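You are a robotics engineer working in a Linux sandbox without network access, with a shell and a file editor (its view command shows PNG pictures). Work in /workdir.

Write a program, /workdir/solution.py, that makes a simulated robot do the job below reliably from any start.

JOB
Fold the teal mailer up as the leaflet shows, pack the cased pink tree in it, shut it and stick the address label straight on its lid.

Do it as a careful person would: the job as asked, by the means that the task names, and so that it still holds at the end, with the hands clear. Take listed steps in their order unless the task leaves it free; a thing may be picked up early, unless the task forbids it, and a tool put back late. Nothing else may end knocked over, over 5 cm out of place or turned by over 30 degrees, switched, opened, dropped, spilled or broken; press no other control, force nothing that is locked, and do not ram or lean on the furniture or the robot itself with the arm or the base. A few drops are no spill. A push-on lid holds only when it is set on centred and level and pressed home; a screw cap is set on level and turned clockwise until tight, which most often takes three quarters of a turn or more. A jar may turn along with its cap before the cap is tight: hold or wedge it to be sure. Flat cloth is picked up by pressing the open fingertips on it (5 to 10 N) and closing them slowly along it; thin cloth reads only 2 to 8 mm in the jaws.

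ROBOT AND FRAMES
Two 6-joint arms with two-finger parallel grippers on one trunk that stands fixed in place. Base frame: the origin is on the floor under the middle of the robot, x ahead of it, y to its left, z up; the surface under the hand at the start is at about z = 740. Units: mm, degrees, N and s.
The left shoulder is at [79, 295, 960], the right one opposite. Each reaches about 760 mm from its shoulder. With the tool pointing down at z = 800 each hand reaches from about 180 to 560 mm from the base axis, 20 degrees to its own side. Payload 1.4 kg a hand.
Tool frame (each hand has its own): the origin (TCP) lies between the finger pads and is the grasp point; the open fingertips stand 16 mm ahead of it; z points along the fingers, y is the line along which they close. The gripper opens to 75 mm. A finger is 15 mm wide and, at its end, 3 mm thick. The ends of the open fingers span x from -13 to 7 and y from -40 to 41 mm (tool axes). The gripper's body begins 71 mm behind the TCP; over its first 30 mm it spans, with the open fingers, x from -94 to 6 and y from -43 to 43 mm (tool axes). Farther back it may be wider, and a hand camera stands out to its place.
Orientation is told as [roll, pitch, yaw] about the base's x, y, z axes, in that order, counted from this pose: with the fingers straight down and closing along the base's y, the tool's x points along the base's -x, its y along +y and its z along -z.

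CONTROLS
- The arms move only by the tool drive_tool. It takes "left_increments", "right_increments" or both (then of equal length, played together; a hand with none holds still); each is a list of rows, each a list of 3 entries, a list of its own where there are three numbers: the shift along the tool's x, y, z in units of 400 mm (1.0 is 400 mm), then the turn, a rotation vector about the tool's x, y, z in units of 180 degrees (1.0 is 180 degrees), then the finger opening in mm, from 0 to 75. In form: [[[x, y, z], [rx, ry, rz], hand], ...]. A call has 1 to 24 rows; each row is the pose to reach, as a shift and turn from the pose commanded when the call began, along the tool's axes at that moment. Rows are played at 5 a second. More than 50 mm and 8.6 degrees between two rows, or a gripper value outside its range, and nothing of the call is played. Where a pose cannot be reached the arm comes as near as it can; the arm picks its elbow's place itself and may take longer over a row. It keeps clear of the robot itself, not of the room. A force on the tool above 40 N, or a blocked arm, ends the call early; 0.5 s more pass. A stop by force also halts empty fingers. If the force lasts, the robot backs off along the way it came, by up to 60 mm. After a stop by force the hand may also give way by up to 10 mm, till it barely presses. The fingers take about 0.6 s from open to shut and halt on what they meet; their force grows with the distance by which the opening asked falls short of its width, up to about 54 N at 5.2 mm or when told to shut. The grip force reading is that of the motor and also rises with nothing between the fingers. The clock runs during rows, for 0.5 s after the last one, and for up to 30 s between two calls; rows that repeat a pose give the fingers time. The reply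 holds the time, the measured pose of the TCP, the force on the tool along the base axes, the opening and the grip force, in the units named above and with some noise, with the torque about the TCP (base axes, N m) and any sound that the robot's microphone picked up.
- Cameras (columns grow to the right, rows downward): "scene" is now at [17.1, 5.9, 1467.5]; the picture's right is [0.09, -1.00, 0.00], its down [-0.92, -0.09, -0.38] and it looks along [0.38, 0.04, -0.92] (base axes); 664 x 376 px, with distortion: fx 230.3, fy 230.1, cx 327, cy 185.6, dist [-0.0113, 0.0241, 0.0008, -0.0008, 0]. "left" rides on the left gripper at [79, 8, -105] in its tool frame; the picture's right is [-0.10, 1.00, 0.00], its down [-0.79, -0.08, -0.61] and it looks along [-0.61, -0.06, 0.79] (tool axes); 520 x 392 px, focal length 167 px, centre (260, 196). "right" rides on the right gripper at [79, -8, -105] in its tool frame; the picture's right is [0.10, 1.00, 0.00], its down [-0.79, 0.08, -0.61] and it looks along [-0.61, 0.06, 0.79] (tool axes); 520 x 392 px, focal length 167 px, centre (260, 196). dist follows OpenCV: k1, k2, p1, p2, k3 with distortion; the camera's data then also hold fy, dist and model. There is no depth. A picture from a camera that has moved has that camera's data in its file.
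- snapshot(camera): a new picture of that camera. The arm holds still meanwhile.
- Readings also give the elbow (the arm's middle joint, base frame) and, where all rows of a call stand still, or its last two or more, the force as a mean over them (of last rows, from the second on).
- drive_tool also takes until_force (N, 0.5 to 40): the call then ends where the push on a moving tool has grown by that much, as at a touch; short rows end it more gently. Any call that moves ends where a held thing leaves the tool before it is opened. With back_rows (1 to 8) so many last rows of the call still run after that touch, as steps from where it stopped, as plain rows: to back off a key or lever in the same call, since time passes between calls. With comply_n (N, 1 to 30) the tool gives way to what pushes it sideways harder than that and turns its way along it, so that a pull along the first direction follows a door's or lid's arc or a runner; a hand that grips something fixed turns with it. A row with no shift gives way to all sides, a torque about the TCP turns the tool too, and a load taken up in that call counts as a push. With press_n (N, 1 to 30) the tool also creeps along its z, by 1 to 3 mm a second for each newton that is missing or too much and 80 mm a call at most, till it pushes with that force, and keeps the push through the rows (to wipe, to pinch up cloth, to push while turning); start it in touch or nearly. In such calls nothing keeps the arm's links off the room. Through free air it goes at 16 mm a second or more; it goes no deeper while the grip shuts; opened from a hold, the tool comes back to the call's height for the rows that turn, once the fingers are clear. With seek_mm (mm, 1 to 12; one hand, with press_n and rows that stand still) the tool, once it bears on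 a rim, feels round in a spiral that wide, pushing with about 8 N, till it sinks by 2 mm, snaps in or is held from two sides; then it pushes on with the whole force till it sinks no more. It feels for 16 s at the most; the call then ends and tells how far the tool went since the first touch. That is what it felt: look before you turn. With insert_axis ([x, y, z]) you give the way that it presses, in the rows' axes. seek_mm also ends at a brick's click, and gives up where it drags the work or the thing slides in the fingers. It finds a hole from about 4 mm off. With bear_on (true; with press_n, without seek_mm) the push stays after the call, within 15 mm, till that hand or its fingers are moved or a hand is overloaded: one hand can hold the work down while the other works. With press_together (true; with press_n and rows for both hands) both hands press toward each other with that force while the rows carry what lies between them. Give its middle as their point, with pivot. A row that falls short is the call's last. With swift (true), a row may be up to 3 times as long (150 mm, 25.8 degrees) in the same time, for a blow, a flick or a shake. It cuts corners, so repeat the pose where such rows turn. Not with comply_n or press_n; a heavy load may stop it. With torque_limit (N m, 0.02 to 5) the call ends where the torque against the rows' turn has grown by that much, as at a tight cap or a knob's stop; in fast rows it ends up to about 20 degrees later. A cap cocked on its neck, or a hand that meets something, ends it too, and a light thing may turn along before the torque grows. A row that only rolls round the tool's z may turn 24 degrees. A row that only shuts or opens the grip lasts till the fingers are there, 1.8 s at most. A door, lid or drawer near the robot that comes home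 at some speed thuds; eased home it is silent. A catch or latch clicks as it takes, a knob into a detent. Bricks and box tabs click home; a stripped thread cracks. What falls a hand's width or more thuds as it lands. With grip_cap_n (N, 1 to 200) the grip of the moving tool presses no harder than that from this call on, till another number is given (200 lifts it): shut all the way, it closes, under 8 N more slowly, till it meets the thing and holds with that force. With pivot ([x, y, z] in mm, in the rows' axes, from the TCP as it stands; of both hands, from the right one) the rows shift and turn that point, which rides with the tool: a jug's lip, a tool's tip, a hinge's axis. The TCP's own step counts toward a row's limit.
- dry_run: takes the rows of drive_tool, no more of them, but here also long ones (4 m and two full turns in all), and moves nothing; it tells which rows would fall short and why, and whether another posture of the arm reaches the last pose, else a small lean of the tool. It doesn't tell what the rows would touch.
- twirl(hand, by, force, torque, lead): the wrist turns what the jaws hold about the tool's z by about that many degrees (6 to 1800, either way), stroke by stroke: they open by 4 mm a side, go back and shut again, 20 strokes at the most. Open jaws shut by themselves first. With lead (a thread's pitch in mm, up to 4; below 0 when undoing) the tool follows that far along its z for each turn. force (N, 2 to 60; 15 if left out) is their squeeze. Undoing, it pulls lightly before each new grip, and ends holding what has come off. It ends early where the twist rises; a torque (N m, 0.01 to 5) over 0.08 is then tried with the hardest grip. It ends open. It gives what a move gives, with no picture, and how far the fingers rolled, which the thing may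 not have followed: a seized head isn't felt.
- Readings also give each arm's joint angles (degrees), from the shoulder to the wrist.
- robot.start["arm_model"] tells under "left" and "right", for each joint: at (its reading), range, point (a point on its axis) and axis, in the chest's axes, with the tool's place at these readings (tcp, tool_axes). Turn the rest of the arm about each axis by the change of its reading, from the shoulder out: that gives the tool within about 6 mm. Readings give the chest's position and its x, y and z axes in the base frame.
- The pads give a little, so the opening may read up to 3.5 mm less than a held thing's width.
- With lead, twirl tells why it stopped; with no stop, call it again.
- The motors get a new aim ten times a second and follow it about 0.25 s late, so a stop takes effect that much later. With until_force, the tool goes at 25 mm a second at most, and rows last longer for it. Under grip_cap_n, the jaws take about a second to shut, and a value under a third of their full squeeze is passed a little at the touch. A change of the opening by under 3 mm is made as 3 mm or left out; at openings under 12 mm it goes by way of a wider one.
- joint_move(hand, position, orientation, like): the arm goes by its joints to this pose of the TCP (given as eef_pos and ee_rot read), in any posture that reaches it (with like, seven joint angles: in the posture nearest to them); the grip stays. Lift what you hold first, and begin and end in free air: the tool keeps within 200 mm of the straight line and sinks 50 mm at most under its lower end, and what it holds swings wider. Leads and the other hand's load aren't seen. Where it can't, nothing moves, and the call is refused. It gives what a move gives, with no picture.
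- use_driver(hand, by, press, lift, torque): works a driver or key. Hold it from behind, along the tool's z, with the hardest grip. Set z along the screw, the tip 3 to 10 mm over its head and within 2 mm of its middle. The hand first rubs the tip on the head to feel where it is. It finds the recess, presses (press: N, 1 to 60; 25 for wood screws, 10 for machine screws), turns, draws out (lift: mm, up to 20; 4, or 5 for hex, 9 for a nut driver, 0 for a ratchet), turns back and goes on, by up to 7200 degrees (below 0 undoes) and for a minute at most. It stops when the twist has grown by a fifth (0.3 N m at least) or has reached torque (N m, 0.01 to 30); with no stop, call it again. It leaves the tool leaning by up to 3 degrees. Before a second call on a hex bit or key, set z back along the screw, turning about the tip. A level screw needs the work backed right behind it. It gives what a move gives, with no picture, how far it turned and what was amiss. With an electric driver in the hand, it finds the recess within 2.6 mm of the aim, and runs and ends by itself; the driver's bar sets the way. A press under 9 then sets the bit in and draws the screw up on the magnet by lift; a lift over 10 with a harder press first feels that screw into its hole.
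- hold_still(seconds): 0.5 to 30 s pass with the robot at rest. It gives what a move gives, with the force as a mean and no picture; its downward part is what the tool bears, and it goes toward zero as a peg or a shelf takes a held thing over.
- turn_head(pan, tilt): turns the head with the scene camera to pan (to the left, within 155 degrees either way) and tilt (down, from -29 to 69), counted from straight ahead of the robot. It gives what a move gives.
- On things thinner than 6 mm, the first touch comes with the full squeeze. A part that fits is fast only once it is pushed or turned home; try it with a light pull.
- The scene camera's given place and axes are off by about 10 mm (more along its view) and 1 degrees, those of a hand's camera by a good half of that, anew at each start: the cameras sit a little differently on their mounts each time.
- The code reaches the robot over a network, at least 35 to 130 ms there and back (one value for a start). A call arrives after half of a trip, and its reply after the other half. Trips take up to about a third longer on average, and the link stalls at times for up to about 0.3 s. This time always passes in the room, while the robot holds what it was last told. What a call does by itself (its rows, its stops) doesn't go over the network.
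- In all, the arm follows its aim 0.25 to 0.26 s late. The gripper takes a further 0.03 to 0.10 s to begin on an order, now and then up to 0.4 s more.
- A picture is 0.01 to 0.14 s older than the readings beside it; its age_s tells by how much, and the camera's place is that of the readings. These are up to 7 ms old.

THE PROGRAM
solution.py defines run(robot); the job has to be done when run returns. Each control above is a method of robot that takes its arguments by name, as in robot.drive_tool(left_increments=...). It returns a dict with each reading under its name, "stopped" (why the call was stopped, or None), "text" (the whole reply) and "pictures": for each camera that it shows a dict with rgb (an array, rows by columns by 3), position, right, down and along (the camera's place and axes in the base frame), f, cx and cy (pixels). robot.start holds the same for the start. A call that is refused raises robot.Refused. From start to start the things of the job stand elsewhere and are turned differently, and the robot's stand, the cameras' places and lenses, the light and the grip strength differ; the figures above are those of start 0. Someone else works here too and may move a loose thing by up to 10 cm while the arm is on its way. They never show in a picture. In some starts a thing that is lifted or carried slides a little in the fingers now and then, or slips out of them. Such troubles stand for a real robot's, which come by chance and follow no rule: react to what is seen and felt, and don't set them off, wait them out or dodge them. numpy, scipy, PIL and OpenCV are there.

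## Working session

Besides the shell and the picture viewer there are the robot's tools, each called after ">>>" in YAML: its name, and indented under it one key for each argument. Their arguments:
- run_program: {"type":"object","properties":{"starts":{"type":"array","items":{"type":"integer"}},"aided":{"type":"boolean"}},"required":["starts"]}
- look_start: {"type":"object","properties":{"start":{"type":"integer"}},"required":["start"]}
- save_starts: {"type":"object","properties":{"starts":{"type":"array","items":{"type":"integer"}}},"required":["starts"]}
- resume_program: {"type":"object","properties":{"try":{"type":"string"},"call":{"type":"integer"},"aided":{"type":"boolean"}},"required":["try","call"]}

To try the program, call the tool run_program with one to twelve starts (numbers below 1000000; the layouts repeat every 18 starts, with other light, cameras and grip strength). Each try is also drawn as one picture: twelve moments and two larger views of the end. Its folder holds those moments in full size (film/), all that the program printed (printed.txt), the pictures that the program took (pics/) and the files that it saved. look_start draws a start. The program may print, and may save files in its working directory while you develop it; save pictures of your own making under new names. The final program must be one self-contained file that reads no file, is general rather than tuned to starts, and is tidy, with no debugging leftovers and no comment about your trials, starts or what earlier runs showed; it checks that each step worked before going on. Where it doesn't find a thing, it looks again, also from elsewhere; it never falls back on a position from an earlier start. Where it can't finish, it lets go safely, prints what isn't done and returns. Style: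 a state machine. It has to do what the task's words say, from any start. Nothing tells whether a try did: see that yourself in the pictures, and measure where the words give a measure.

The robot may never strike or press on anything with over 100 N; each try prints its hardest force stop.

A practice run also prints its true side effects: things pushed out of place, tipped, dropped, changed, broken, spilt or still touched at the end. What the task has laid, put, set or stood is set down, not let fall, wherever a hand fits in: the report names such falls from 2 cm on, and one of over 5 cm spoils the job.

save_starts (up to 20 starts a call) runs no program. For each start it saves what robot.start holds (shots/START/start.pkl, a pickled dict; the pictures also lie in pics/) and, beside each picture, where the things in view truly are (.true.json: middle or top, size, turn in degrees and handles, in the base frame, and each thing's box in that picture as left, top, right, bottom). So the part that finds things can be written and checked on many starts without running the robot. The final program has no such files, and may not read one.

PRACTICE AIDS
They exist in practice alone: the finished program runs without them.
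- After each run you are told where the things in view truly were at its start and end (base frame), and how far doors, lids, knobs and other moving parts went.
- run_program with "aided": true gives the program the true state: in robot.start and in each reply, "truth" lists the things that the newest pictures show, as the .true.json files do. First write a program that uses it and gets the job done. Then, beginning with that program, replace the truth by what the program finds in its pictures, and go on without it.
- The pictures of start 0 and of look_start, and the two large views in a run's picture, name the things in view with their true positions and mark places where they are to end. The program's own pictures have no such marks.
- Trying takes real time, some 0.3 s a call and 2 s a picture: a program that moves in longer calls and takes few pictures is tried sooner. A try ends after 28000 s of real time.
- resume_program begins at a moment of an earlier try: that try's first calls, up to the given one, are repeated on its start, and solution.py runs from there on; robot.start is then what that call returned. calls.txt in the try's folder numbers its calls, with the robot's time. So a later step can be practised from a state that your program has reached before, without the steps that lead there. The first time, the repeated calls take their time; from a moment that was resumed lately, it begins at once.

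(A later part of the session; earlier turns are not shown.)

```bash
cd /workdir; cat src/e_body.py src/f_plan.py
```

```text
from scipy.spatial.distance import cdist
from dd_room import *

# ---------------------------------------------------------------------------
# Moving the arms to true poses, and looking
# ---------------------------------------------------------------------------


class Trouble(Exception):
    """A step has not gone as it should."""


class Slip(Trouble):
    """What a hand held has left it."""


class Stroke:
    """Poses for a tool to pass, with its opening and the force that its point `at` exerts at each."""

    def __init__(self, poses, gap=None, force=(0, 0, 0), at=None):
        self.poses, self.at = np.reshape(poses, (-1, 4, 4)), at
        self.gaps = None if gap is None else np.broadcast_to(gap, len(self.poses))
        self.forces = np.broadcast_to(force, (len(self.poses), 3))


class Arm:
    def __init__(self, hand, start):
        self.hand, self.gap = hand, 75.0
        self.read(start)
        self.adopt()
        self.given_mount = inv(self.measured) @ View(start['pictures'][hand]).given
        self.mount = self.given_mount

    def read(self, reply):
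        R = Rotation.from_euler('xyz', reply[f'{self.hand}_ee_rot'], degrees=True)
        self.measured = shift(reply[f'{self.hand}_eef_pos']) @ spin(R.as_rotvec(degrees=True)) @ DOWN
        self.q = inverse(self.hand, self.measured)
        self.opening = reply[f'{self.hand}_finger_gap']

    def adopt(self):
        """Take the measured pose as the commanded one."""
        self.command, self.goal = self.measured, self.q
        self.force, self.contact, self.lead = np.zeros(3), TIP, np.zeros(6)

    @property
    def load(self):
        """Torques of the motors beyond the arm's weight."""
        return STIFFNESS * np.radians(inverse(self.hand, self.command) - self.q)

    def lead_rows(self, goals):
        """How far each joint's command has to be ahead of it, against friction."""
        leads = []
        for step in np.diff(np.vstack([self.goal, goals]), axis=0):
            moving = abs(step) > 0.02
            self.lead = np.where(moving, np.clip(self.lead + 2 * step, -FRICTION, FRICTION), self.lead)
            leads.append(self.lead)
        return np.array(leads)


def loaded(hand, q, contact, force):
    """The joint commands with which a point of the tool exerts a force while the arm stands at q."""
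    torques = (levers(hand, q, apply(forward(hand, q), contact)) @ force[..., None])[..., 0]
    return q + torques * (FLEX + np.degrees(1 / STIFFNESS))


def plate_distance(points):
    return (points @ PLATE[:, :3].T + PLATE[:, 3]).max(-1)


def ball_distance(points, centres, radii):
    flat = points.reshape(-1, 3)
    parts = np.array_split(flat, 1 + len(flat) * len(radii) // 10 ** 6)
    return np.concatenate([(cdist(part, centres) - radii).min(1) for part in parts]).reshape(points.shape[:-1])


def row_count(A, B, pace, turn):
    return int(np.ceil(max(norm(B[:3, 3] - A[:3, 3]) / pace, norm(rotvec(inv(A) @ B)) / turn, 1e-6)))


class Body:
    """The robot together with what is believed about it and the mailer."""

    def __init__(self, robot):
        self.robot, self.belief, self.room = robot, Belief(), None
        self.arms = {hand: Arm(hand, robot.start) for hand in SIDE}
        self.random = np.random.default_rng(0)

    def call(self, control, **arguments):
        try:
            reply = getattr(self.robot, control)(**arguments)
        except self.robot.Refused as refusal:
            raise Trouble(f'{control} was refused: {refusal}')
        if 'time_s' in reply:
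            for arm in self.arms.values():
                arm.read(reply)
        return reply

    def tool(self, hand):
        arm = self.arms[hand]
        return self.belief.tool(hand, arm.q, arm.load)

    def aim(self, hand):
        return self.belief.tool(hand, self.arms[hand].goal)

    def balls(self, hand):
        arm = self.arms[hand]
        return self.belief.balls(hand, arm.q, max(arm.opening, 0), arm.load)

    def wait(self, seconds):
        for part in np.diff(np.linspace(0, seconds, int(np.ceil(seconds / 30)) + 1)):
            self.call('hold_still', seconds=float(part))

    def play(self, tracks, rest=0, **options):
        """Play rows of (joint goals, openings, forces) for one hand or both; returns the replies' text."""
        commands, gaps = {}, {}
        for hand, (goals, openings, forces) in tracks.items():
            arm = self.arms[hand]
            q = loaded(hand, goals, arm.contact, forces) + arm.lead_rows(goals)
            commands[hand] = np.concatenate([[arm.command], forward(hand, np.clip(q, Q_MIN + 1, Q_MAX - 1))])
            gaps[hand] = np.clip(openings, 0, 75)
            arm.goal, arm.gap, arm.force = goals[-1], gaps[hand][-1], forces[-1]
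        rows = []
        for i in range(len(goals)):
            count = max(row_count(C[i], C[i + 1], 48, 8.4) for C in commands.values())
            rows += [{hand: (blend(C[i], C[i + 1], (k + 1) / count), gaps[hand][i]) for hand, C in commands.items()}
                     for k in range(count)]
        rows += rest * rows[-1:]
        text = ''
        for first in range(0, len(rows), 24):
            chunk = rows[first:first + 24]
            for hand in tracks:
                steps = inv(self.arms[hand].command) @ np.array([row[hand][0] for row in chunk])
                options[f'{hand}_increments'] = [
                    [(step[:3, 3] / 400).tolist(), (rotvec(step) / 180).tolist(), float(row[hand][1])]
                    for step, row in zip(steps, chunk)]
            reply = self.call('drive_tool', **options)
            text += reply['text']
            if reply['stopped'] or 'out of reach' in reply['text']:
                for hand in tracks:
                    self.arms[hand].adopt()
                reason = reply['stopped'] or 'out of reach'
                raise (Slip if 'left the tool' in reason else Trouble)(f'a move ended early: {reason}')
            for hand in tracks:
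                self.arms[hand].command = chunk[-1][hand][0]
        return text

    def move(self, strokes, pace=20, turn=5, rest=0, **options):
        """Move the tools along straight lines through the poses of their strokes."""
        keys = {}
        for hand, stroke in strokes.items():
            arm = self.arms[hand]
            arm.contact = arm.contact if stroke.at is None else stroke.at
            gaps = np.full(len(stroke.poses), arm.gap) if stroke.gaps is None else stroke.gaps
            keys[hand] = (np.concatenate([[self.aim(hand)], stroke.poses]), np.r_[arm.gap, gaps],
                          np.vstack([arm.force, stroke.forces]))
        parts = {hand: [] for hand in keys}
        for i in range(len(stroke.poses)):
            count = max(max(row_count(poses[i], poses[i + 1], pace, turn), int(norm(forces[i + 1] - forces[i]) / 5))
                        for poses, _, forces in keys.values())
            t = np.arange(1, count + 1) / count
            for hand, (poses, gaps, forces) in keys.items():
                goals = self.belief.joints(hand, blend(poses[i], poses[i + 1], t))
                if joint_margin(goals).min() < -6:
                    raise Trouble(f'the {hand} hand cannot follow its path')
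                parts[hand].append((goals, gaps[i] + t * (gaps[i + 1] - gaps[i]),
                                    forces[i] + t[:, None] * (forces[i + 1] - forces[i])))
        return self.play({hand: [np.concatenate(p) for p in zip(*parts[hand])] for hand in parts}, rest, **options)

    def go(self, hand, poses, gap=None, force=(0, 0, 0), at=None, **options):
        return self.move({hand: Stroke(poses, gap, force, at)}, **options)

    def grip(self, hand, gap, rest=3, **options):
        arm = self.arms[hand]
        return self.play({hand: (arm.goal[None], np.array([gap]), arm.force[None])}, rest, **options)

    def settle(self, hand, pose=None, within=0.8):
        """In free air, trim the command until the fingertips are where they should be."""
        arm = self.arms[hand]
        if pose is not None:
            self.go(hand, pose, rest=1)
        for _ in range(4):
            if norm(apply(arm.measured, TIP) - apply(forward(hand, arm.goal), TIP)) < within:
                return
            miss = arm.goal - arm.q
            arm.lead = np.clip(arm.lead + miss + 0.5 * FRICTION * np.sign(miss) * (abs(miss) > 0.08), -1.2, 1.2)
            self.grip(hand, arm.gap, rest=1)

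    def distances(self, centres, others):
        """Distances of points from the room, the plate and the other arm's balls."""
        room = self.room.distance(centres) if self.room else centres[..., 2] - TABLE
        return room, plate_distance(centres), ball_distance(centres, *others) - 10

    def clearance(self, hand, q, gap):
        """Distances of an arm at the readings q from the mailer, the room, the plate and the other arm."""
        centres, radii = self.belief.balls(hand, q, gap)
        card = card_distance(self.belief.box @ folded(self.belief.folds), centres).min(0)
        return (np.stack([card, *self.distances(centres, self.balls(OTHER[hand]))], -2) - radii).min(-1)

    def travel(self, hand, pose, gap=None):
        """Take a hand through free air to a pose, by way of other poses where the direct way is too close."""
        arm = self.arms[hand]
        gap = arm.gap if gap is None else gap
        start, end = arm.goal, self.belief.joints(hand, pose)
        if joint_margin(end) < 0:
            raise Trouble(f'the {hand} hand cannot reach its place')
        if gap < arm.gap - 3:
            self.grip(hand, gap, rest=2)
        ends = np.minimum(self.clearance(hand, np.array([start, end]), arm.gap), 25)

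        def line(corners):
            rows = [np.linspace(a, b, int(abs(b - a).max() / 2) + 2)[1:] for a, b in zip(corners, corners[1:])]
            return np.vstack(rows)

        def lack(q):
            tips = apply(forward(hand, np.vstack([start, q])), TIP)
            way = np.cumsum(norm(np.diff(tips, axis=0)))[:, None]
            needed = np.minimum(np.minimum(ends[0] + way / 8, ends[1] + (way[-1] - way) / 8) - 3, 22)
            return max((needed - self.clearance(hand, q, arm.gap)).max(), -joint_margin(q).min())

        def lifted(M, height, lean):
            return self.belief.joints(hand, shift(0, 0, (1 - lean) * height) @ M @ shift(0, 0, -lean * height))

        ways = [[]] + [[lifted(self.aim(hand), height, lean), lifted(pose, height, lean)]
                       for height in (40, 90, 150, 220) for lean in (0, 0.5, 1)]
        best = (np.inf, None)
        for attempt in range(250):
            way = ways[attempt] if attempt < len(ways) else [
                lifted(shift(self.random.normal(0, 30, 3)) @ M, *self.random.uniform((20, 0), (200, 1)))
                for M in (self.aim(hand), pose)]
            if attempt >= len(ways) and attempt % 2:
                way.insert(1, np.mean(way, 0) + self.random.normal((0, -10, -10, 0, 0, 0), 18))
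            q = line([start, *way, end])
            best = min(best, (lack(q), q), key=lambda b: b[0])
            if best[0] <= 0:
                break
        if best[0] > 12:
            raise Trouble(f'no free way for the {hand} hand')
        q = best[1]
        tools = forward(hand, np.vstack([start, q]))
        effort = np.cumsum(np.maximum(norm(np.diff(tools[:, :3, 3], axis=0)) / 36,
                                      norm(rotvec(inv(tools[:-1]) @ tools[1:])) / 8))
        marks = np.linspace(0, effort[-1], int(effort[-1]) + 2)[1:]
        q = vec(*[np.interp(marks, np.r_[0, effort], column) for column in np.vstack([start, q]).T])
        self.play({hand: (q, np.full(len(q), arm.gap), np.zeros((len(q), 3)))}, rest=1)
        if gap != arm.gap:
            self.grip(hand, gap, rest=2)

    def snapshot(self, camera):
        return View(self.call('snapshot', camera=camera)['pictures'][camera])

    def camera(self, name, view, x=None):
        """The true pose of the camera that took a picture just now."""
        if name == 'scene':
            return self.belief.scene(view.given, x)
        arm = self.arms[name]
        return self.belief.tool(name, inverse(name, view.given @ inv(arm.given_mount)), arm.load, x) @ arm.mount

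    def fit(self, name, view):
        parts = [self.balls(hand) for hand in SIDE]
        riding = np.concatenate([np.full(len(radii), hand == name) for hand, (_, radii) in zip(SIDE, parts)])
        noise = np.repeat((0.3, 0.03) if name == 'scene' else (0.7, 0.15), 3)
        return self.belief.fit(view, lambda x: self.camera(name, view, x),
                               [np.concatenate(p) for p in zip(*parts)], riding, noise)

    def look(self, name, view=None):
        """Learn from a picture if the mailer fits it; a poor fit is tried again from other first guesses."""
        view, belief = view or self.snapshot(name), self.belief
        prior, best = belief.x, None
        loose = np.r_[belief.BOX, belief.FOLDS]
        for attempt in range(7):
            belief.x = prior.copy()
            if attempt:
                belief.x[loose] += self.random.multivariate_normal(0 * loose, 2 * belief.P[np.ix_(loose, loose)])
            for _ in range(3):
                fit = self.fit(name, view)
                fit.start, step = belief.x, fit.gain @ fit.change
                if abs(step).max() < 3:
                    break
                belief.x = belief.x + step
            if best is None or fit.share * fit.agrees.sum() > 1.1 * best.share * best.agrees.sum():
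                best = fit
            if best.share > 0.75:
                break
        best.good = best.share > 0.5 and best.agrees.sum() > 30
        belief.x = best.start if best.good else prior
        if best.good:
            belief.accept(best)
        return best
from e_body import *

# ---------------------------------------------------------------------------
# Choosing how a hand is turned. Paths are written for the mailer's left side, in its
# frame; for the right side they are mirrored.
# ---------------------------------------------------------------------------

MIRROR = {'left': np.eye(4), 'right': np.diag([1.0, -1.0, 1.0, 1.0])}
SAME_SIDE = {'left': np.arange(len(PANELS)),
             'right': np.array([INDEX[' '.join(OTHER.get(word, word) for word in p.name.split())] for p in PANELS])}
FINGER_DEPTH = np.tile(16 - FINGER_BALLS[:, 2], 2)
ROOM_NEEDED = np.r_[np.interp(FINGER_DEPTH, (3, 11, 22, 68), (-3, -1.5, 0, 4)), np.full(len(BODY_BALLS), 6),
                    np.full(sum(map(len, ARM_BALLS)), 12)]
TIP_CORNERS = np.array([(x, y, 16.0) for x in (-8, 6) for y in (-1.7, 1.7)])
TURNS = np.array([posed((0, 0, 0), yaw, pitch, roll, at=np.zeros(3))
                  for yaw in range(-180, 180, 15) for pitch in range(-60, 61, 10) for roll in range(-60, 61, 10)
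                  if np.hypot(pitch, roll) < 66])


def mirrored(side, poses):
    return MIRROR[side] @ poses @ MIRROR[side]


def pressing(newtons):
    return np.array([0.0, 0.0, -newtons])


def creased(folds, **angles):
    folds = folds.copy()
    for name, angle in angles.items():
        folds[INDEX[name.replace('_', ' ')]] = angle
    return folds


def frame_of(name, folds):
    return folded(folds)[INDEX[name]]


def poking(point, direction, turns=TURNS):
    """Poses of a shut hand, turned every way, whose foremost corner touches a point."""
    corners = carry(turns, TIP_CORNERS)
    depth = corners @ direction
    weight = np.exp(depth - depth.max(-1, keepdims=True))
    middle = (corners * weight[..., None]).sum(-2) / weight.sum(-1, keepdims=True)
    return shift(point - middle - (depth.max(-1) - middle @ direction)[..., None] * direction) @ turns


def crowding(spare):
    return np.exp(-np.maximum(spare, -30) / 3)


class Path:
    """Stages of a move, each with the poses that the tool could take (its ways), its opening and the crease
    angles. The fingers may touch the panels named; the hand also keeps clear of the card in the passing states.
    A free path may change from one way to another."""

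    def __init__(self, stages, touching=(), free=False, bias=0.0, contact=TIP, press=0, passing=()):
        poses, gaps, folds = zip(*stages)
        self.poses = np.array(np.broadcast_arrays(*poses)).reshape(len(stages), -1, 4, 4)
        self.gaps, self.folds = np.array(gaps, float), np.array(folds)
        self.free, self.contact, self.press, self.passing = free, contact, press, passing
        self.slack, self.cost = np.full((2, *self.poses.shape[:2]), -99.0)
        needed = (RADII + ROOM_NEEDED)[:HAND_BALLS]
        for i, (poses, gap, folds) in enumerate(zip(self.poses, self.gaps, self.folds)):
            centres = hand_balls(poses, gap)
            ways = np.flatnonzero((centres[..., 2] - needed).min(1) > -3)
            centres = centres[ways]
            card = card_distance(folded(folds), centres)
            card[[INDEX[name] for name in touching], :, :FINGERS] = 99
            spare = np.minimum(card.min(0), centres[..., 2])
            for state in passing:
                spare = np.minimum(spare, card_distance(folded(state), centres).min(0))
            self.slack[i, ways], self.cost[i, ways] = (spare - needed).min(1), crowding(spare - needed).sum(1)
        self.cost += bias
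        if not free:
            self.slack[:] = self.slack.min(0)

    def surroundings(self, body, hand, poses, gap):
        """Joint angles, their margins, the arm's balls and their spare room, for poses in the room."""
        q = body.belief.joints(hand, poses)
        margin = joint_margin(q) - 4
        reached = margin > -3
        centres = body.belief.balls(hand, q[reached], gap)[0]
        spare = np.minimum(body.room.obstacles(centres) - np.maximum(ROOM_NEEDED, 5),
                           plate_distance(centres) - ROOM_NEEDED) - RADII
        if self.press:
            command = loaded(hand, q[reached], TIP, pressing(self.press))
            margin[reached] = np.minimum(margin[reached], joint_margin(command) - 3)
            spare = np.minimum(spare, plate_distance(arm_balls(hand, command, gap)[0]) - RADII - 6)
        return q, margin, reached, centres, spare

    def leeway(self, body, hand, side, boxes):
        """Roughly, how much room the joints and the surroundings leave for each of many poses of the mailer."""
        count = len(self.poses)
        best = np.full((len(boxes), 1), 99.0)
        for i in np.unique(np.rint(np.r_[np.linspace(0, count - 1, 5), self.folds.sum(1).argmax()]).astype(int)):
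            ways = np.flatnonzero(self.slack[i] >= 0)
            ways, alive = ways[::1 + len(ways) // 70], best.max(1) > -3
            if not len(ways):
                return np.full(len(boxes), -99.0)
            poses = boxes[alive, None] @ mirrored(side, self.poses[i, ways])
            _, margin, reached, _, spare = self.surroundings(body, hand, poses, self.gaps[i])
            margin[reached] = np.minimum(margin[reached], spare.min(-1, initial=99) / 2)
            stage = np.full((len(boxes), len(ways)), -99.0)
            stage[alive] = margin
            best = np.minimum(best, stage.max(1, keepdims=True) if self.free else stage)
        return best.max(1)


class Plan:
    """The best way along a path for a hand and a pose of the mailer; its slack is below 0 where it is too tight."""

    def __init__(self, body, hand, side, path, box, others):
        self.hand, self.side, self.path, self.belief = hand, side, path, body.belief
        self.slack, self.cost = -99.0, 1e6
        slack, cost = np.full(path.slack.shape, -99.0), np.full(path.slack.shape, 1e6)
        q = np.zeros(slack.shape + (6,))
        for i, box in enumerate(np.broadcast_to(box, (len(slack), 4, 4))):
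            ways = np.flatnonzero((path.slack[i] > -3) & (path.free or slack[:i].min(0, initial=0) > -3))
            q[i, ways], margin, reached, centres, spare = path.surroundings(
                body, hand, box @ mirrored(side, path.poses[i, ways]), path.gaps[i])
            ways, margin = ways[reached], margin[reached]
            if not len(ways):
                return
            other = ball_distance(centres, *(others[i] if isinstance(others, list) else others))
            spare = np.minimum(spare, other - 10 - RADII - ROOM_NEEDED)
            for state in (path.folds[i], *path.passing):
                card = card_distance(box @ folded(state[SAME_SIDE[side]]), centres[:, HAND_BALLS:]).min(0)
                spare[:, HAND_BALLS:] = np.minimum(spare[:, HAND_BALLS:], card - (RADII + ROOM_NEEDED)[HAND_BALLS:])
            slack[i, ways] = np.minimum(np.minimum(spare.min(1), margin), path.slack[i, ways])
            cost[i, ways] = (path.cost[i, ways] + crowding(spare).sum(1) + crowding(spare.min(1) / 5)
                             + crowding(margin) + 3 * crowding(margin / 2.7) + 30 * (slack[i, ways] < 0))
        self.ways = self.smoothest(cost) if path.free else np.full(len(cost), cost.sum(0).argmin())
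        stages = np.arange(len(cost))
        self.local, self.q = mirrored(side, path.poses[stages, self.ways]), q[stages, self.ways]
        self.contact = apply(MIRROR[side], np.broadcast_to(path.contact, (cost.shape[1], 3))[self.ways[-1]])
        self.slack, self.cost = slack[stages, self.ways].min(), cost[stages, self.ways].mean()
        if norm(rotvec(inv(self.local[:-1]) @ self.local[1:])).max() > 45 and path.free:
            self.slack = -99.0

    def smoothest(self, cost):
        """The cheapest sequence of ways that turns little from stage to stage."""
        kept = np.argsort(cost, 1)[:, :500]
        turns = [self.path.poses[i, ways, :3, :3].reshape(-1, 9) for i, ways in enumerate(kept)]
        total, back = cost[0, kept[0]], []
        for i in range(1, len(cost)):
            angle = np.degrees(np.arccos(np.clip((turns[i] @ turns[i - 1].T - 1) / 2, -1, 1)))
            sums = total + (angle / 12) ** 2 + 1e3 * (angle > 27)
            back.append(sums.argmin(1))
            total = sums.min(1) + cost[i, kept[i]]
        choice = [total.argmin()]
        for link in back[::-1]:
            choice.append(link[choice[-1]])
        return kept[np.arange(len(cost)), choice[::-1]]

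    @property
    def poses(self):
        """The poses in the room, for the place where the mailer is now believed to be."""
        return self.belief.box @ self.local

    def balls(self):
        """The arm's balls at each stage."""
        return [self.belief.balls(self.hand, q, gap) for q, gap in zip(self.q, self.path.gaps)]
```

```bash
cd /workdir; cat src/g_paths.py src/h_hands.py
```

```text
from f_plan import *

# ---------------------------------------------------------------------------
# The paths that fold the mailer
# ---------------------------------------------------------------------------

OVERBEND = 138.0   # card keeps about six tenths of a bend, so a wall bent this far stands nearly upright


def finger_corner(side, gap):
    return HEEL + (0, side * 0.52 * gap, 0)


def choices(*options):
    return grid(*options).T


def pinch_path(folds, point, yaw, inner, width, run_up, crease, touching, pitch, stiff):
    """One finger presses `run_up` short of a point of a crease, the other takes the edge `width` beyond it.
    The hand rolls over and the edge rises with it, while the pressing finger slides into the crease; it must
    not get there first. `inner` is the side of the tool that the pressing finger is on. A stiff crease that
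    is still flat wants the whole fingertip against the edge, so a small pitch."""
    def stage(roll, height, short, slack=0):
        gap = (width * cosd(rest) + short + slack - 3) / 1.04
        place = shift(np.add(point, (0, 0, height + 2.5 * sind(roll))))
        pose = place @ posed(apply(spin(0, 0, yaw), (0, inner * short, 0)), yaw, pitch,
                             -inner * roll, finger_corner(inner, gap))
        return pose, gap, creased(folds, **{crease: max(roll, 0) + rest})

    rest = folds[INDEX[crease]]
    shorts = np.linspace(run_up - 1, 0, int((run_up - 1) / 3.2) + 1)
    start = np.linspace(-2.5, 19.5, 12)
    return Path([stage(-2.5, height, run_up, 7) for height in (40, 6, 0)]
                + [stage(roll, 0, shorts[i * len(shorts) // len(start)]) for i, roll in enumerate(start)]
                + [stage(roll, 0, 0, -4) for roll in np.linspace(21.5, 47, 4)],
                touching, bias=-pitch * (0.15 if stiff and rest < 4 else 0.01),
                contact=finger_corner(inner, width), press=16)


PITCHES = (-1, -5, -10, -17, -25, -35)


def front_pinch(folds):
    along, pitch = choices((-40, 30, 70), PITCHES)
    return pinch_path(folds, vec(-59, along, CARD), -90, 1, 57.6, 16, 'front',
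                      ('bottom', 'front', 'left front ear', 'right front ear'), pitch, True)


def back_pinch(folds):
    """The outer finger stands in the notch between an ear and a wing."""
    return pinch_path(folds, (61.9, 105, CARD), -86, -1, 50.8, 14, 'back',
                      ('left outer', 'bottom', 'back', 'left back ear', 'left wing'), np.array(PITCHES), True)


def side_pinch(folds):
    return pinch_path(folds, (-10, 153, CARD), 0, -1, 55.5, 8, 'left inner', ('left outer', 'left top', 'left inner'),
                      np.array(PITCHES), False)


def front_roll(folds):
    """The hand takes the raised front wall and turns with it."""
    def stage(wall, depth, gap, lead=0, back_off=0):
        state = creased(folds, front=wall)
        hold = posed(vec(-59 - depth, along, CARD / 2), -90, pitch, 90 - lead) @ shift(0, 0, -back_off)
        return frame_of('front', state) @ hold, gap, state

    along, pitch = choices((-50, -25, 25, 50, 70), (5, -5, -15, -25, -35, -45))
    rest = folds[INDEX['front']]
    lead = np.clip(75 - rest, 0, 36)
    return Path([stage(rest, 44, 30, lead, 30), stage(rest, 44, 30, lead)]
                + [stage(a, 38, 3) for a in np.linspace(rest + lead, OVERBEND, 8)]
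                + [stage(a, 38, 3) for a in np.linspace(OVERBEND, 86, 5)[1:]] + [stage(86, 38, 30, 0, 45)],
                ('front', 'left front ear', 'right front ear'))


def back_roll(folds, last=OVERBEND):
    """The hand takes a wing and carries the lid round the back wall's crease, so that the lid stays straight."""
    pitch, bend = choices(np.arange(-15, -80, -5), (0, 12, 25))

    def stage(angle, back_off, gap):
        state = creased(folds, back=angle)
        wing = nudge(vec(0, 0, 0, bend * np.clip((90 - angle) / 60, 0, 1), 0, 0), (0, 76.5, CARD / 2))
        hold = posed((186, 100, CARD / 2), -90, pitch, -90) @ shift(0, 0, -back_off)
        return frame_of('lid', state) @ wing @ hold, gap, state

    rest = folds[INDEX['back']]
    crease = apply(inv(stage(90, 0, 3)[0]), (59, 85, 59))
    return Path([stage(rest, 50, 36), stage(rest, 0, 36)]
                + [stage(a, 0, 3) for a in np.linspace(rest, last, 12)]
                + [stage(a, 0, 3) for a in np.linspace(last, 0.62 * last, 6)[1:]] + [stage(0.62 * last, 50, 36)],
                ('left wing', 'lid', 'tuck'), bias=bend / 10, contact=crease)


def ear_poke(folds, wall):
    """A fingertip pushes an ear round its crease."""
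    name = f'left {wall} ear'

    def stage(angle, away):
        state = creased(folds, **{name: angle})
        M = frame_of(name, state)
        return poking(apply(M, (81 if wall == 'back' else -81, 124, -away)), M[:3, 2]), 0, state

    rest = folds[INDEX[name]]
    return Path([stage(rest, 14)] + [stage(a, 0) for a in np.linspace(rest, OVERBEND, 8)], free=True)


def side_roll(folds):
    """A finger sweeps the side up and over the ears; then the hand straddles the double wall."""
    def stage(outer, top, inner, reach, lean, gap, away=0):
        state = creased(folds, left_outer=outer, left_top=top, left_inner=inner)
        point = apply(frame_of('left inner', state), (-8, 153 + reach, -away))
        return posed(point, 0, np.array([-10, -20, -30, -40]), -lean, finger_corner(-1, gap)), gap, state

    rest = folds[[INDEX['left outer'], INDEX['left top'], INDEX['left inner']]]
    return Path([stage(*rest, 80, 45, 0, 2), stage(*rest, 62, 50, 0, 12), stage(*rest, 44, 52, 0, 8),
                 stage(10, 5, 30, 42, 52, 0, 2), stage(25, 8, 32, 38, 45, 0, 2), stage(45, 12, 34, 35, 35, 0, 2),
                 stage(65, 18, 36, 33, 22, 0, 2), stage(82, 25, 40, 32, 15, 30, 2), stage(89, 40, 50, 32, 15, 50),
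                 stage(89, 55, 60, 32, 15, 44), stage(89, 70, 72, 32, 8, 33), stage(89, 85, 83, 36, 0, 22),
                 stage(90, 90, 90, 38, 0, 10)],
                ('left outer', 'left top', 'left inner', 'left front ear', 'left back ear'))


def hold_path(folds, points, touching, press=15, lean=52, count=1, passing=()):
    """The shut fingers come down on one of the points and stay there for `count` stages."""
    turns = TURNS[TURNS[:, 2, 2] < -cosd(lean)][::3]
    poses = np.concatenate([poking(np.array(point), np.array([0, 0, -1.0]), turns) for point in points])
    return Path([(shift(0, 0, 12) @ poses, 0, folds)] + count * [(poses, 0, folds)], touching, press=press,
                passing=passing)
from contextlib import suppress
from g_paths import *

# ---------------------------------------------------------------------------
# Single actions of the hands
# ---------------------------------------------------------------------------

NOBODY = (np.array([[0, 0, 1e4]]), np.zeros(1))
FOLLOWED = 0.8   # share of a dragging fingertip's way that the card follows


def rest_angle(bend):
    """Where a crease comes to rest after a bend."""
    return max(0.64 * (bend - 10), 0)


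class Hands(Body):
    def folds(self, side):
        """The crease angles, with that side named left."""
        return self.belief.folds[SAME_SIDE[side]]

    def park(self, hand):
        self.travel(hand, posed((300, 430 * SIDE[hand], 1020), 25 * SIDE[hand], -20))

    def approach(self, plan):
        """Go to the first pose of a plan, and look from there to place the hand exactly."""
        self.travel(plan.hand, plan.poses[0], plan.path.gaps[0])
        self.look(plan.hand)
        self.arms[plan.hand].contact = plan.contact
        self.settle(plan.hand, plan.poses[0])

    def follow(self, plan, first, last, gap=None, **options):
        gap = plan.path.gaps[first:last] if gap is None else gap
        return self.go(plan.hand, plan.poses[first:last], gap, **options)

    def bear(self, hand, newtons):
        self.go(hand, self.aim(hand), force=pressing(newtons), rest=1)

    def withdraw(self, hand, distance=30):
        self.go(hand, self.aim(hand) @ shift(0, 0, -distance))

    def hold(self, plan):
        self.approach(plan)
        self.follow(plan, 1, 2, pace=8)
        self.bear(plan.hand, plan.path.press)

    def lag(self, hand, direction):
        """How far the tool trails its aim along a direction, and the push that would make up for it."""
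        arm = self.arms[hand]
        lag = (apply(self.aim(hand), arm.contact) - apply(self.tool(hand), arm.contact)) @ direction
        lever = levers(hand, arm.q, apply(arm.measured, arm.contact)) @ direction
        return lag, lag / (1e3 * lever ** 2 @ (1 / STIFFNESS + np.radians(FLEX)))

    def strive(self, hand, poses, gaps, pushes, limit=8.0):
        """Follow poses against about these forces along the way; push more or less as the tool trails or leads.
        Returns how far it trails at the end."""
        arm, extra = self.arms[hand], 0.0
        ways = unit(np.diff(apply(np.concatenate([[self.aim(hand)], poses]), arm.contact), axis=0))
        steps = list(zip(poses, np.broadcast_to(gaps, len(poses)), np.broadcast_to(pushes, len(poses)), ways))
        for i, (pose, gap, push, way) in enumerate(steps + 3 * steps[-1:]):
            self.go(hand, pose, gap, np.clip(push + extra, -1, limit) * way, pace=10, turn=4, rest=1)
            lag, missing = self.lag(hand, way)
            extra = np.clip(extra + 0.8 * missing, -1 - push, limit - push)
            if i >= len(steps) - 1 and lag < 1.2:
                break
        return lag

    def drag(self, plans, boxes):
        """Slide the mailer through these poses under a fingertip of each hand. The tips slip a little,
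        so each part of the way begins with a look."""
        for plan in plans:
            self.hold(plan)
        for i, box in enumerate([*boxes, boxes[-1], boxes[-1]]):
            start, strokes = self.belief.box, {}
            miss = spot(inv(start) @ box)
            if i >= len(boxes) and norm(miss * (1, 1, 2.5)) < 7:
                break
            tips = np.array([apply(self.tool(plan.hand), TIP) for plan in plans])
            for plan, tip, way in zip(plans, tips, (carry(box @ inv(start), tips) - tips) / FOLLOWED):
                pose = shift(way) @ nudge(vec(0, 0, 0, 0, 0, miss[2]), apply(self.aim(plan.hand), TIP))
                force = plan.path.press * (0.5 * way / max(norm(way), 8) - (0, 0, 1))
                strokes[plan.hand] = Stroke([self.aim(plan.hand), pose @ self.aim(plan.hand)], force=force)
            self.move(strokes, pace=10, turn=3, rest=1)
            moved = tips + FOLLOWED * (np.array([apply(self.tool(plan.hand), TIP) for plan in plans]) - tips)
            turn = wrap(atand(*(moved[1] - moved[0])[1::-1]) - atand(*(tips[1] - tips[0])[1::-1]))
            self.belief.expect_box(shift(moved.mean(0)) @ spin(0, 0, turn) @ shift(-tips.mean(0)) @ start, 4, 2.5)
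            if not any(self.look(camera).good for camera in ('scene', *SIDE)):
                break
        for plan in plans:
            self.let_go(plan.hand)
        self.belief.expect_box(None, 2, 1)

    def let_go(self, hand, height=15):
        """Take the push off a fingertip where it is, and lift it."""
        here = self.tool(hand)
        self.go(hand, [here, shift(0, 0, height) @ here], rest=1)

    def pinch(self, plan):
        """Crease a flat panel, so that its edge stands off the table; tells if the edge followed."""
        hand, arm, gaps = plan.hand, self.arms[plan.hand], plan.path.gaps
        self.approach(plan)
        self.settle(hand, plan.poses[1])
        self.follow(plan, 2, 3)
        self.bear(hand, plan.path.press)
        self.grip(hand, gaps[3], rest=1, grip_cap_n=14)
        inward = unit(apply(plan.poses[2], arm.contact) - apply(plan.poses[2], arm.contact * (1, -1, 1)))
        force = plan.path.press * (0.15 * inward - (0, 0, 1))
        held = False
        with suppress(Slip):
            self.follow(plan, 3, -3, force=force, turn=2.5)
            if arm.opening > gaps[-1] + 0.7:
                self.follow(plan, -3, None, force=force, turn=3, rest=10)
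            held = arm.opening > gaps[-1] + 0.7
            self.go(hand, self.tool(hand))
        self.grip(hand, 75, rest=1, grip_cap_n=200)
        self.go(hand, [shift(0, 0, 10) @ self.tool(hand), plan.poses[0]])
        return held

    def roll(self, plan, lever=None):
        """Take a panel between the fingers, bend it over, bring it back to its rest and let go."""
        hand, gaps = plan.hand, plan.path.gaps
        top = np.ptp(plan.path.folds, axis=0).argmax()
        top = plan.path.folds[:, top].argmax() + 1
        self.approach(plan)
        self.follow(plan, 1, 2, pace=10, rest=1)
        self.grip(hand, 12, rest=0, grip_cap_n=40)
        self.follow(plan, 2, 3, gap=0, rest=4)
        if not 1 < self.arms[hand].opening < 9:
            raise Trouble('the fingers have missed the card')
        if lever:
            angles = plan.path.folds[3:top, INDEX['back']]
            self.strive(hand, plan.poses[3:top], 0, 200 * (angles / 140) ** 0.7 / lever)
        else:
            self.follow(plan, 3, top, gap=0, force=pressing(2), pace=15, turn=4)
        self.wait(10)
        self.follow(plan, top, -1, gap=0, pace=15, turn=4)
        self.grip(hand, gaps[-1], grip_cap_n=200)
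        self.follow(plan, -1, None)
```

```bash
cd /workdir; cat src/c_sight.py src/d_belief.py
```

```text
from scipy.optimize import least_squares
from b_mailer import *

# ---------------------------------------------------------------------------
# Pictures
# ---------------------------------------------------------------------------


class View:
    """A picture with its lens, the pose given for its camera, and its colours balanced."""

    def __init__(self, picture):
        self.given = shift(picture['position'])
        self.given[:3, :3] = np.c_[picture['right'], picture['down'], picture['along']]
        self.focal = np.array([picture['f'], picture.get('fy', picture['f'])])
        self.centre = np.array([picture['cx'], picture['cy']])
        self.lens = picture.get('dist', (0, 0, 0, 0, 0))
        rgb = np.asarray(picture['rgb'], np.float32)
        self.size = np.array(rgb.shape[1::-1])
        top, spread = rgb.max(2), np.ptp(rgb, axis=2)
        grey = rgb[(spread < 0.3 * top) & (top > 70) & (top < 240)]
        if len(grey) > 2000:
            rgb = rgb / np.median(grey / grey.mean(1, keepdims=True), 0)
        self.rgb, self.light = rgb, rgb.mean(2)
        self.teal = rgb[..., 1:].mean(2) - rgb[..., 0]

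    def project(self, camera, points):
        p = apply(inv(camera), points)
        x, y = np.moveaxis(p[..., :2] / np.maximum(p[..., 2:], 1e-3), -1, 0)
        k1, k2, p1, p2, k3 = self.lens
        r = np.minimum(x * x + y * y, 4)
        k = 1 + k1 * r + k2 * r * r + k3 * r ** 3
        return self.centre + self.focal * vec(x * k + 2 * p1 * x * y + p2 * (r + 2 * x * x),
                                              y * k + 2 * p2 * x * y + p1 * (r + 2 * y * y))

    def shows(self, pixels, border=3):
        return ((pixels > border) & (pixels < self.size - 1 - border)).all(-1)

    def across(self, camera, points, tangents, outward):
        """Pixels of points on a rim, and the rim's outward normals in the picture."""
        u = self.project(camera, points)
        t = unit(self.project(camera, points + 0.1 * tangents) - u)
        n = vec(t[:, 1], -t[:, 0])
        scale = 10 * ((self.project(camera, points + 0.1 * outward) - u) * n).sum(1)
        return u, n * np.sign(scale)[:, None], np.maximum(abs(scale), 1e-3)


def sample(image, pixels):
    pixels = np.clip(pixels, -1e4, 1e4).astype(np.float32)
    return cv2.remap(image, pixels[..., 0], pixels[..., 1], cv2.INTER_LINEAR, borderMode=cv2.BORDER_REPLICATE)


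def profiles(image, pixels, normals, offsets):
    """The image along each normal, smoothed along the rim."""
    line = pixels[:, None] + normals[:, None] * offsets[:, None]
    side = vec(-normals[:, 1], normals[:, 0])[:, None]
    return sum(sample(image, line + k * side) for k in (-1, 0, 1)) / 3


def fall(profile):
    """How much a profile of half-pixel steps drops at each of them."""
    drop = np.zeros_like(profile)
    drop[:, 2:-2] = (profile[:, :-4] + profile[:, 1:-3] - profile[:, 3:-1] - profile[:, 4:]) / 2
    return drop


def peak(values, best, offsets):
    rows, best = np.arange(len(best)), best.clip(1, len(offsets) - 2)
    a, b, c = (values[rows, best + k] for k in (-1, 0, 1))
    return offsets[best] + np.clip(0.25 * (a - c) / np.minimum(a - 2 * b + c, -1e-6), -0.5, 0.5)


# ---------------------------------------------------------------------------
# Where a hand's camera sits, from the outline of its fingers
# ---------------------------------------------------------------------------

FINGER_BACK = np.array([(-53, 23), (-44, 19.5), (-32, 14.7), (-20, 9.7), (-10, 6), (-2, 4.8), (5, 3.6),
                        (12, 2.4), (16, 1.7)]).T
FINGER_SLOPE = np.array([(-32, -43.6), (-20, -35.5), (-10, -29.5), (0, -23), (8, -17.1), (14, -10.6)]).T


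def finger_outline(gap):
    """Points on the fingers' outline as the camera sees it, with tangents and outward directions."""
    rows, half = [], 0.52 * gap
    for s in (1, -1):
        for z in np.arange(14, -50, -2.0):
            below, here, above = np.interp([z - 0.5, z, z + 0.5], *FINGER_BACK)
            rows.append([(6 + (16 - z) / 64, s * (half + here), z), (0, s * (below - above), -1), (0, s, 0)])
        rows += 6 * [[(6, s * (half + 0.85), 16), (0, 1, 0), (0, 0, 1)]]
        if gap > 60:
            rows += [[(np.interp(z, *FINGER_SLOPE), s * half, z), (-1, 0, -1), (-1, 0, 0)]
                     for z in np.arange(10, -30, -2.0)]
            rows += [[(x, s * (half + 23), -62), (1, 0, 0), (0, 0, -1)] for x in np.arange(4, -15, -2.0)]
    return np.array(rows, float).transpose(1, 0, 2)


def fit_mount(nominal, shots):
    """The camera's true pose on the tool, and the share of the outline that agrees with it."""
    def attempt(d):
        for reach in (12, 8, 5, 3, 2, 2):
            offsets, found = np.arange(-reach - 2, reach + 2.1, 0.5), []
            for view, gap in shots:
                points, tangents, outward = finger_outline(gap)
                u, n, _ = view.across(nominal @ nudge(d), points, tangents, outward)
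                rise = -fall(profiles(view.light, u, n, offsets))
                edge = u + n * peak(rise, rise.argmax(1), offsets)[:, None]
                found.append((view, points, edge, n, rise.max(1) > 20))

            def misses(d):
                return np.concatenate([np.where(seen, ((view.project(nominal @ nudge(d), p) - edge) * n).sum(1), 9)
                                       for view, p, edge, n, seen in found])

            d = least_squares(lambda d: np.r_[misses(d), d[3:] / 0.4], d, loss='cauchy',
                              f_scale=max(0.3, reach / 8), max_nfev=12).x
        return np.mean(abs(misses(d)) < 0.7), nominal @ nudge(d)

    share, mount = max((attempt(np.array([0, 0, z, 0, 0, 0.0])) for z in (-12, 0, 12)), key=lambda a: a[0])
    return mount, share


# ---------------------------------------------------------------------------
# Fitting the mailer's rims to a picture
# ---------------------------------------------------------------------------

def ray_entry(planes, eye, rays):
    """Where rays enter a convex body, in ray lengths (inf for a miss), and by which plane."""
    slope = rays @ planes[:, :3].T
    t = -(planes[:, 3] + planes[:, :3] @ eye) / np.where(slope == 0, 1e-12, slope)
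    inward, leave = np.where(slope < 0, t, -np.inf), np.where(slope >= 0, t, np.inf).min(1)
    enter = inward.max(1)
    return np.where((enter < leave) & (leave > 0), enter, np.inf), inward.argmax(1)


def first_card(frames, eye, points):
    """Along rays through points: distance (1 at the point), the panel met, and if by a face."""
    depth, which, face = np.full(len(points), np.inf), np.full(len(points), -1), np.zeros(len(points), bool)
    for i, (panel, M) in enumerate(zip(PANELS, frames)):
        t, plane = ray_entry(panel.planes, apply(inv(M), eye), (points - eye) @ M[:3, :3])
        nearer = t < depth
        depth[nearer], which[nearer], face[nearer] = t[nearer], i, plane[nearer] < 2
    return depth, which, face


def behind_balls(eye, points, centres, radii):
    rays, offsets = unit(points - eye), centres - eye
    outside = norm(offsets) > radii + 8
    offsets, radii = offsets[outside], radii[outside]
    along = rays @ offsets.T
    return ((along > 0) & (along < norm(points - eye)[:, None] + radii)
            & (norm(offsets) ** 2 - along ** 2 < (radii + 2) ** 2)).any(1)


class Rims:
    """The rims of teal faces that a camera, posed in the mailer's frame, ought to show."""

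    def __init__(self, view, camera, folds, balls):
        self.view, self.camera, self.frames = view, camera, folded(folds)
        eye = camera[:3, 3]
        height = (apply(inv(self.frames), eye)[:, 2] - CARD / 2)[RIM_PANEL]
        M = self.frames[RIM_PANEL]
        points = apply(M, RIM + vec(0, 0, CARD * (height > 0)))
        outward = np.einsum('nij,nj->ni', M[:, :3, :3], RIM_NORMAL)
        u, n, scale = view.across(camera, points, np.cross(M[:, :3, 2], outward), outward)
        k = np.flatnonzero(view.shows(u) & (apply(inv(camera), points)[:, 2] > 20) & (scale > 0.16)
                           & (abs(height) > 0.12 * norm(points - eye)))
        k = k[~behind_balls(eye, points[k], *balls)]
        step = outward[k] / scale[k, None]
        _, inner, inner_face = first_card(self.frames, eye, points[k] - 2.2 * step)
        depth, _, outer_face = first_card(self.frames, eye, points[k] + 1.1 * step)
        k = k[(inner == RIM_PANEL[k]) & inner_face & (~outer_face | RIM_IN_SLOT[k] & (scale[k] > 0.5))
              & (depth > 0.97)]
        self.points, self.pixels, self.normals, self.panel = points[k], u[k], n[k], RIM_PANEL[k]

    def jacobian(self, about):
        """Pixels that each sample moves outward as the camera is nudged and the creases turn."""
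        slope = vec(*[100 * ((self.view.project(self.camera, self.points + 0.01 * e) - self.pixels)
                             * self.normals).sum(1) for e in np.eye(3)])
        J = np.c_[-slope, -np.radians(np.cross(self.points - about, slope)), np.zeros((len(slope), len(PANELS)))]
        for i, (panel, M) in enumerate(zip(PANELS, self.frames)):
            moment = np.cross(self.points - apply(M, panel.pivot), slope)
            J[:, 6 + i] = np.radians(moment @ (M[:3, :3] @ panel.axis)) * RIDES_ON[self.panel, i]
        return J

    def search(self, reach):
        """Offsets to the nearest clear step from teal to something else, and where there is one."""
        offsets = np.arange(-np.ceil(reach.max()) - 4, np.ceil(reach.max()) + 4.1, 0.5)
        teal, light = (profiles(image, self.pixels, self.normals, offsets)
                       for image in (self.view.teal, self.view.light))
        drop, inside = fall(teal), np.roll(teal, 4, 1)
        outside = np.minimum(np.roll(teal, -2, 1), np.roll(teal, -4, 1))
        step = ((drop >= np.roll(drop, 1, 1)) & (drop > np.roll(drop, -1, 1)) & (drop > 0.15 * inside)
                & (inside > np.maximum(0.4 * np.roll(light, 4, 1), 8)) & (outside < 0.62 * inside)
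                & (abs(offsets) <= reach[:, None]))
        score = step * np.minimum(2 * drop / np.maximum(inside, 1), 1) * np.exp(-1.4 * (offsets / reach[:, None]) ** 2)
        return peak(drop, score.argmax(1), offsets), score.max(1) > 0


class Fit:
    """The change of the camera's pose and of the crease angles that best explains a picture."""

    def __init__(self, view, camera, folds, prior, about, hiders, rounds=9):
        self.change, self.spread, self.share = np.zeros(len(prior)), prior, 0.0
        self.rims, self.agrees = None, np.zeros(0, bool)
        change, doubt, known = np.zeros(len(prior)), prior, inv(prior)
        for _ in range(rounds):
            moved = nudge(change, about)
            rims = Rims(view, moved @ camera, folds + change[6:], hiders(moved))
            if len(rims.panel) < 10:
                return
            J = rims.jacobian(about + change[:3])
            reach = np.clip(2.5 * np.sqrt(np.einsum('ni,ij,nj->n', J, doubt, J)), 2, 45)
            offset, found = rims.search(reach)
            step = np.zeros(len(prior))
            for narrow in (0.6, 0.36, 0.24, 0.15, 0.12, 0.12):
                width = np.maximum(reach * narrow, 0.6)
                weight = found / (1 + ((offset - J @ step) / width) ** 2) ** 2 / (4 * width ** 2)
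                information = (J.T * weight) @ J + known
                step = np.linalg.solve(information, (J.T * weight) @ offset - known @ change)
            change = change + step
            doubt = 3 * inv(information) + 0.3 * doubt
        self.change, self.spread, self.rims = change, inv(information), rims
        self.agrees = found & (abs(offset - J @ step) < 1.2)
        self.share = self.agrees.mean()

    def support(self, name):
        """How many rim samples of a panel agree with the picture, and how many ought to."""
        own = self.rims.panel == INDEX[name] if self.rims else np.zeros(0, bool)
        return int(self.agrees[own].sum()), int(own.sum())


def top_view(view, camera, image, cells, height=TABLE):
    """An image laid flat on a level plane, and where the picture covers it."""
    pixels = view.project(camera, vec(cells[..., 0], cells[..., 1], height))
    return sample(image, pixels), view.shows(pixels, 1)


def find_blank(view, camera, hidden):
    """Pose of the flat blank: its outline is tried at every place and turn on a top view."""
    cell = 5.0
    cells = vec(*np.meshgrid(np.arange(-150, 1000, cell), np.arange(-650, 650, cell), indexing='ij'))
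    share, covered = top_view(view, camera, view.teal / np.maximum(view.light, 20), cells)
    unseen = ~covered | hidden(vec(cells[..., 0], cells[..., 1], TABLE).reshape(-1, 3)).reshape(covered.shape)
    evidence = np.where(unseen, 0, np.where(share > 0.4, 1, -1)).astype(np.float32)
    best = (-np.inf, None)
    for yaw in range(-180, 180, 2):
        stencil = np.zeros((131, 131), np.uint8)
        for panel in PANELS:
            corners = carry(spin(0, 0, yaw), panel.corners)[:, 1::-1] / cell + 65
            cv2.fillConvexPoly(stencil, np.rint(16 * corners).astype(np.int32), 1, shift=4)
        stencil = 2.0 * stencil - cv2.dilate(stencil, np.ones((7, 7), np.uint8))
        score = cv2.matchTemplate(evidence, stencil.astype(np.float32), cv2.TM_CCORR) / abs(stencil).sum()
        i, j = np.unravel_index(score.argmax(), score.shape)
        best = max(best, (score[i, j], on_table(*cells[i + 65, j + 65], yaw)), key=lambda b: b[0])
    return best
from c_sight import *

# ---------------------------------------------------------------------------
# What is believed about the arms, the cameras and the mailer: one Kalman filter
# ---------------------------------------------------------------------------

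PLATE = np.array([(1, 0, 0, -165), (-1, 0, 0, -80), (0, 1, 0, -410), (0, -1, 0, -410), (0, 0, 1, -852),
                  (0, 0, -1, 785)], float)   # the plate that carries both arms


class Belief:
    JOINTS = {'left': slice(0, 6), 'right': slice(6, 12)}
    SEAT = {'left': slice(12, 18), 'right': slice(18, 24)}
    STAND, SCENE, BOX, FOLDS = slice(24, 30), slice(30, 36), slice(36, 42), slice(42, 42 + len(PANELS))

    def __init__(self):
        sigma = np.r_[2 * [1.5, 1.5, 1.5, 2, 2, 2], 2 * [1.5, 1.5, 1.5, 0.3, 0.3, 0.3], 5, 5, 5, 0.5, 0.7, 0.5,
                      10, 10, 14, 1, 1, 1, 20, 20, 0.1, 0.03, 0.03, 4, np.full(len(PANELS), 0.2)]
        self.x, self.P = np.zeros(len(sigma)), np.diag(sigma ** 2)
        self.x[self.STAND][4] = -0.6
        self.anchor = on_table(0, 0, 0)

    def seat(self, hand, x):
        return nudge(x[..., self.STAND], (60, 0, 960)) @ nudge(x[..., self.SEAT[hand]], shoulder(hand))

    def links_at(self, hand, q, load, x=None):
        """The angles that the links truly have at the readings q."""
        x = self.x if x is None else x
        return q + x[..., self.JOINTS[hand]] - FLEX * (weight_torque(hand, q) + load)

    def tool(self, hand, q, load=0, x=None):
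        x = self.x if x is None else x
        return self.seat(hand, x) @ forward(hand, self.links_at(hand, q, load, x))

    def joints(self, hand, M):
        """The readings at which the unloaded tool truly has the pose M."""
        q = inverse(hand, inv(self.seat(hand, self.x)) @ M) - self.x[self.JOINTS[hand]]
        return q + FLEX * weight_torque(hand, q)

    def balls(self, hand, q, gap, load=0):
        centres, radii = arm_balls(hand, self.links_at(hand, q, load), gap)
        return apply(self.seat(hand, self.x), centres), radii

    def scene(self, given, x=None):
        return given @ nudge((self.x if x is None else x)[..., self.SCENE])

    def box_at(self, x):
        return self.anchor @ nudge(x[..., self.BOX])

    @property
    def box(self):
        return self.box_at(self.x)

    @property
    def folds(self):
        return self.x[self.FOLDS]

    def fold(self, name):
        return self.folds[INDEX[name]]

    def reset(self, index, value, sigma):
        self.x[index], self.P[index, :], self.P[:, index] = value, 0, 0
        self.P[index, index] = np.square(sigma)

    def expect_fold(self, name, angle, sigma):
        self.reset(self.FOLDS.start + INDEX[name], angle, sigma)

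    def expect_box(self, pose=None, slide=0.0, turn=0.0, tilt=0.05):
        """The mailer may have moved on the table, to about this pose."""
        self.anchor = on_table(*spot(self.box if pose is None else pose))
        index = self.BOX.start + np.arange(6)
        self.x[index] = 0
        self.P[index, index] += np.square([slide, slide, 0, 0, 0, turn])
        self.reset(index[2:5], 0, [0.1 + tilt, tilt, tilt])

    def fit(self, view, camera_at, balls, riding, noise):
        """Fit the mailer to a picture. camera_at(x) is the camera's pose for states x;
        balls hide things, and those marked riding move with the camera."""
        states = self.x + 1e-3 * np.vstack([0 * self.x, np.eye(len(self.x))])
        cameras = inv(self.box_at(states)) @ camera_at(states)
        about = apply(cameras[0], (0, 0, 120))
        moves = cameras[1:] @ inv(cameras[0])
        H = np.c_[1e3 * (apply(moves, about) - about), 1e3 * rotvec(moves), np.eye(len(self.x))[:, self.FOLDS]].T
        prior = H @ self.P @ H.T + np.diag(np.r_[noise, np.full(len(PANELS), 0.2)] ** 2)
        centres = apply(inv(self.box), balls[0])

        def hiders(moved):
            return np.where(riding[:, None], apply(moved, centres), centres), balls[1]

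        fit = Fit(view, cameras[0], self.folds, prior, about, hiders)
        fit.gain, fit.prior = self.P @ H.T @ inv(prior), prior
        return fit

    def accept(self, fit):
        self.x = self.x + fit.gain @ fit.change
        self.P = self.P - fit.gain @ (fit.prior - fit.spread) @ fit.gain.T
```

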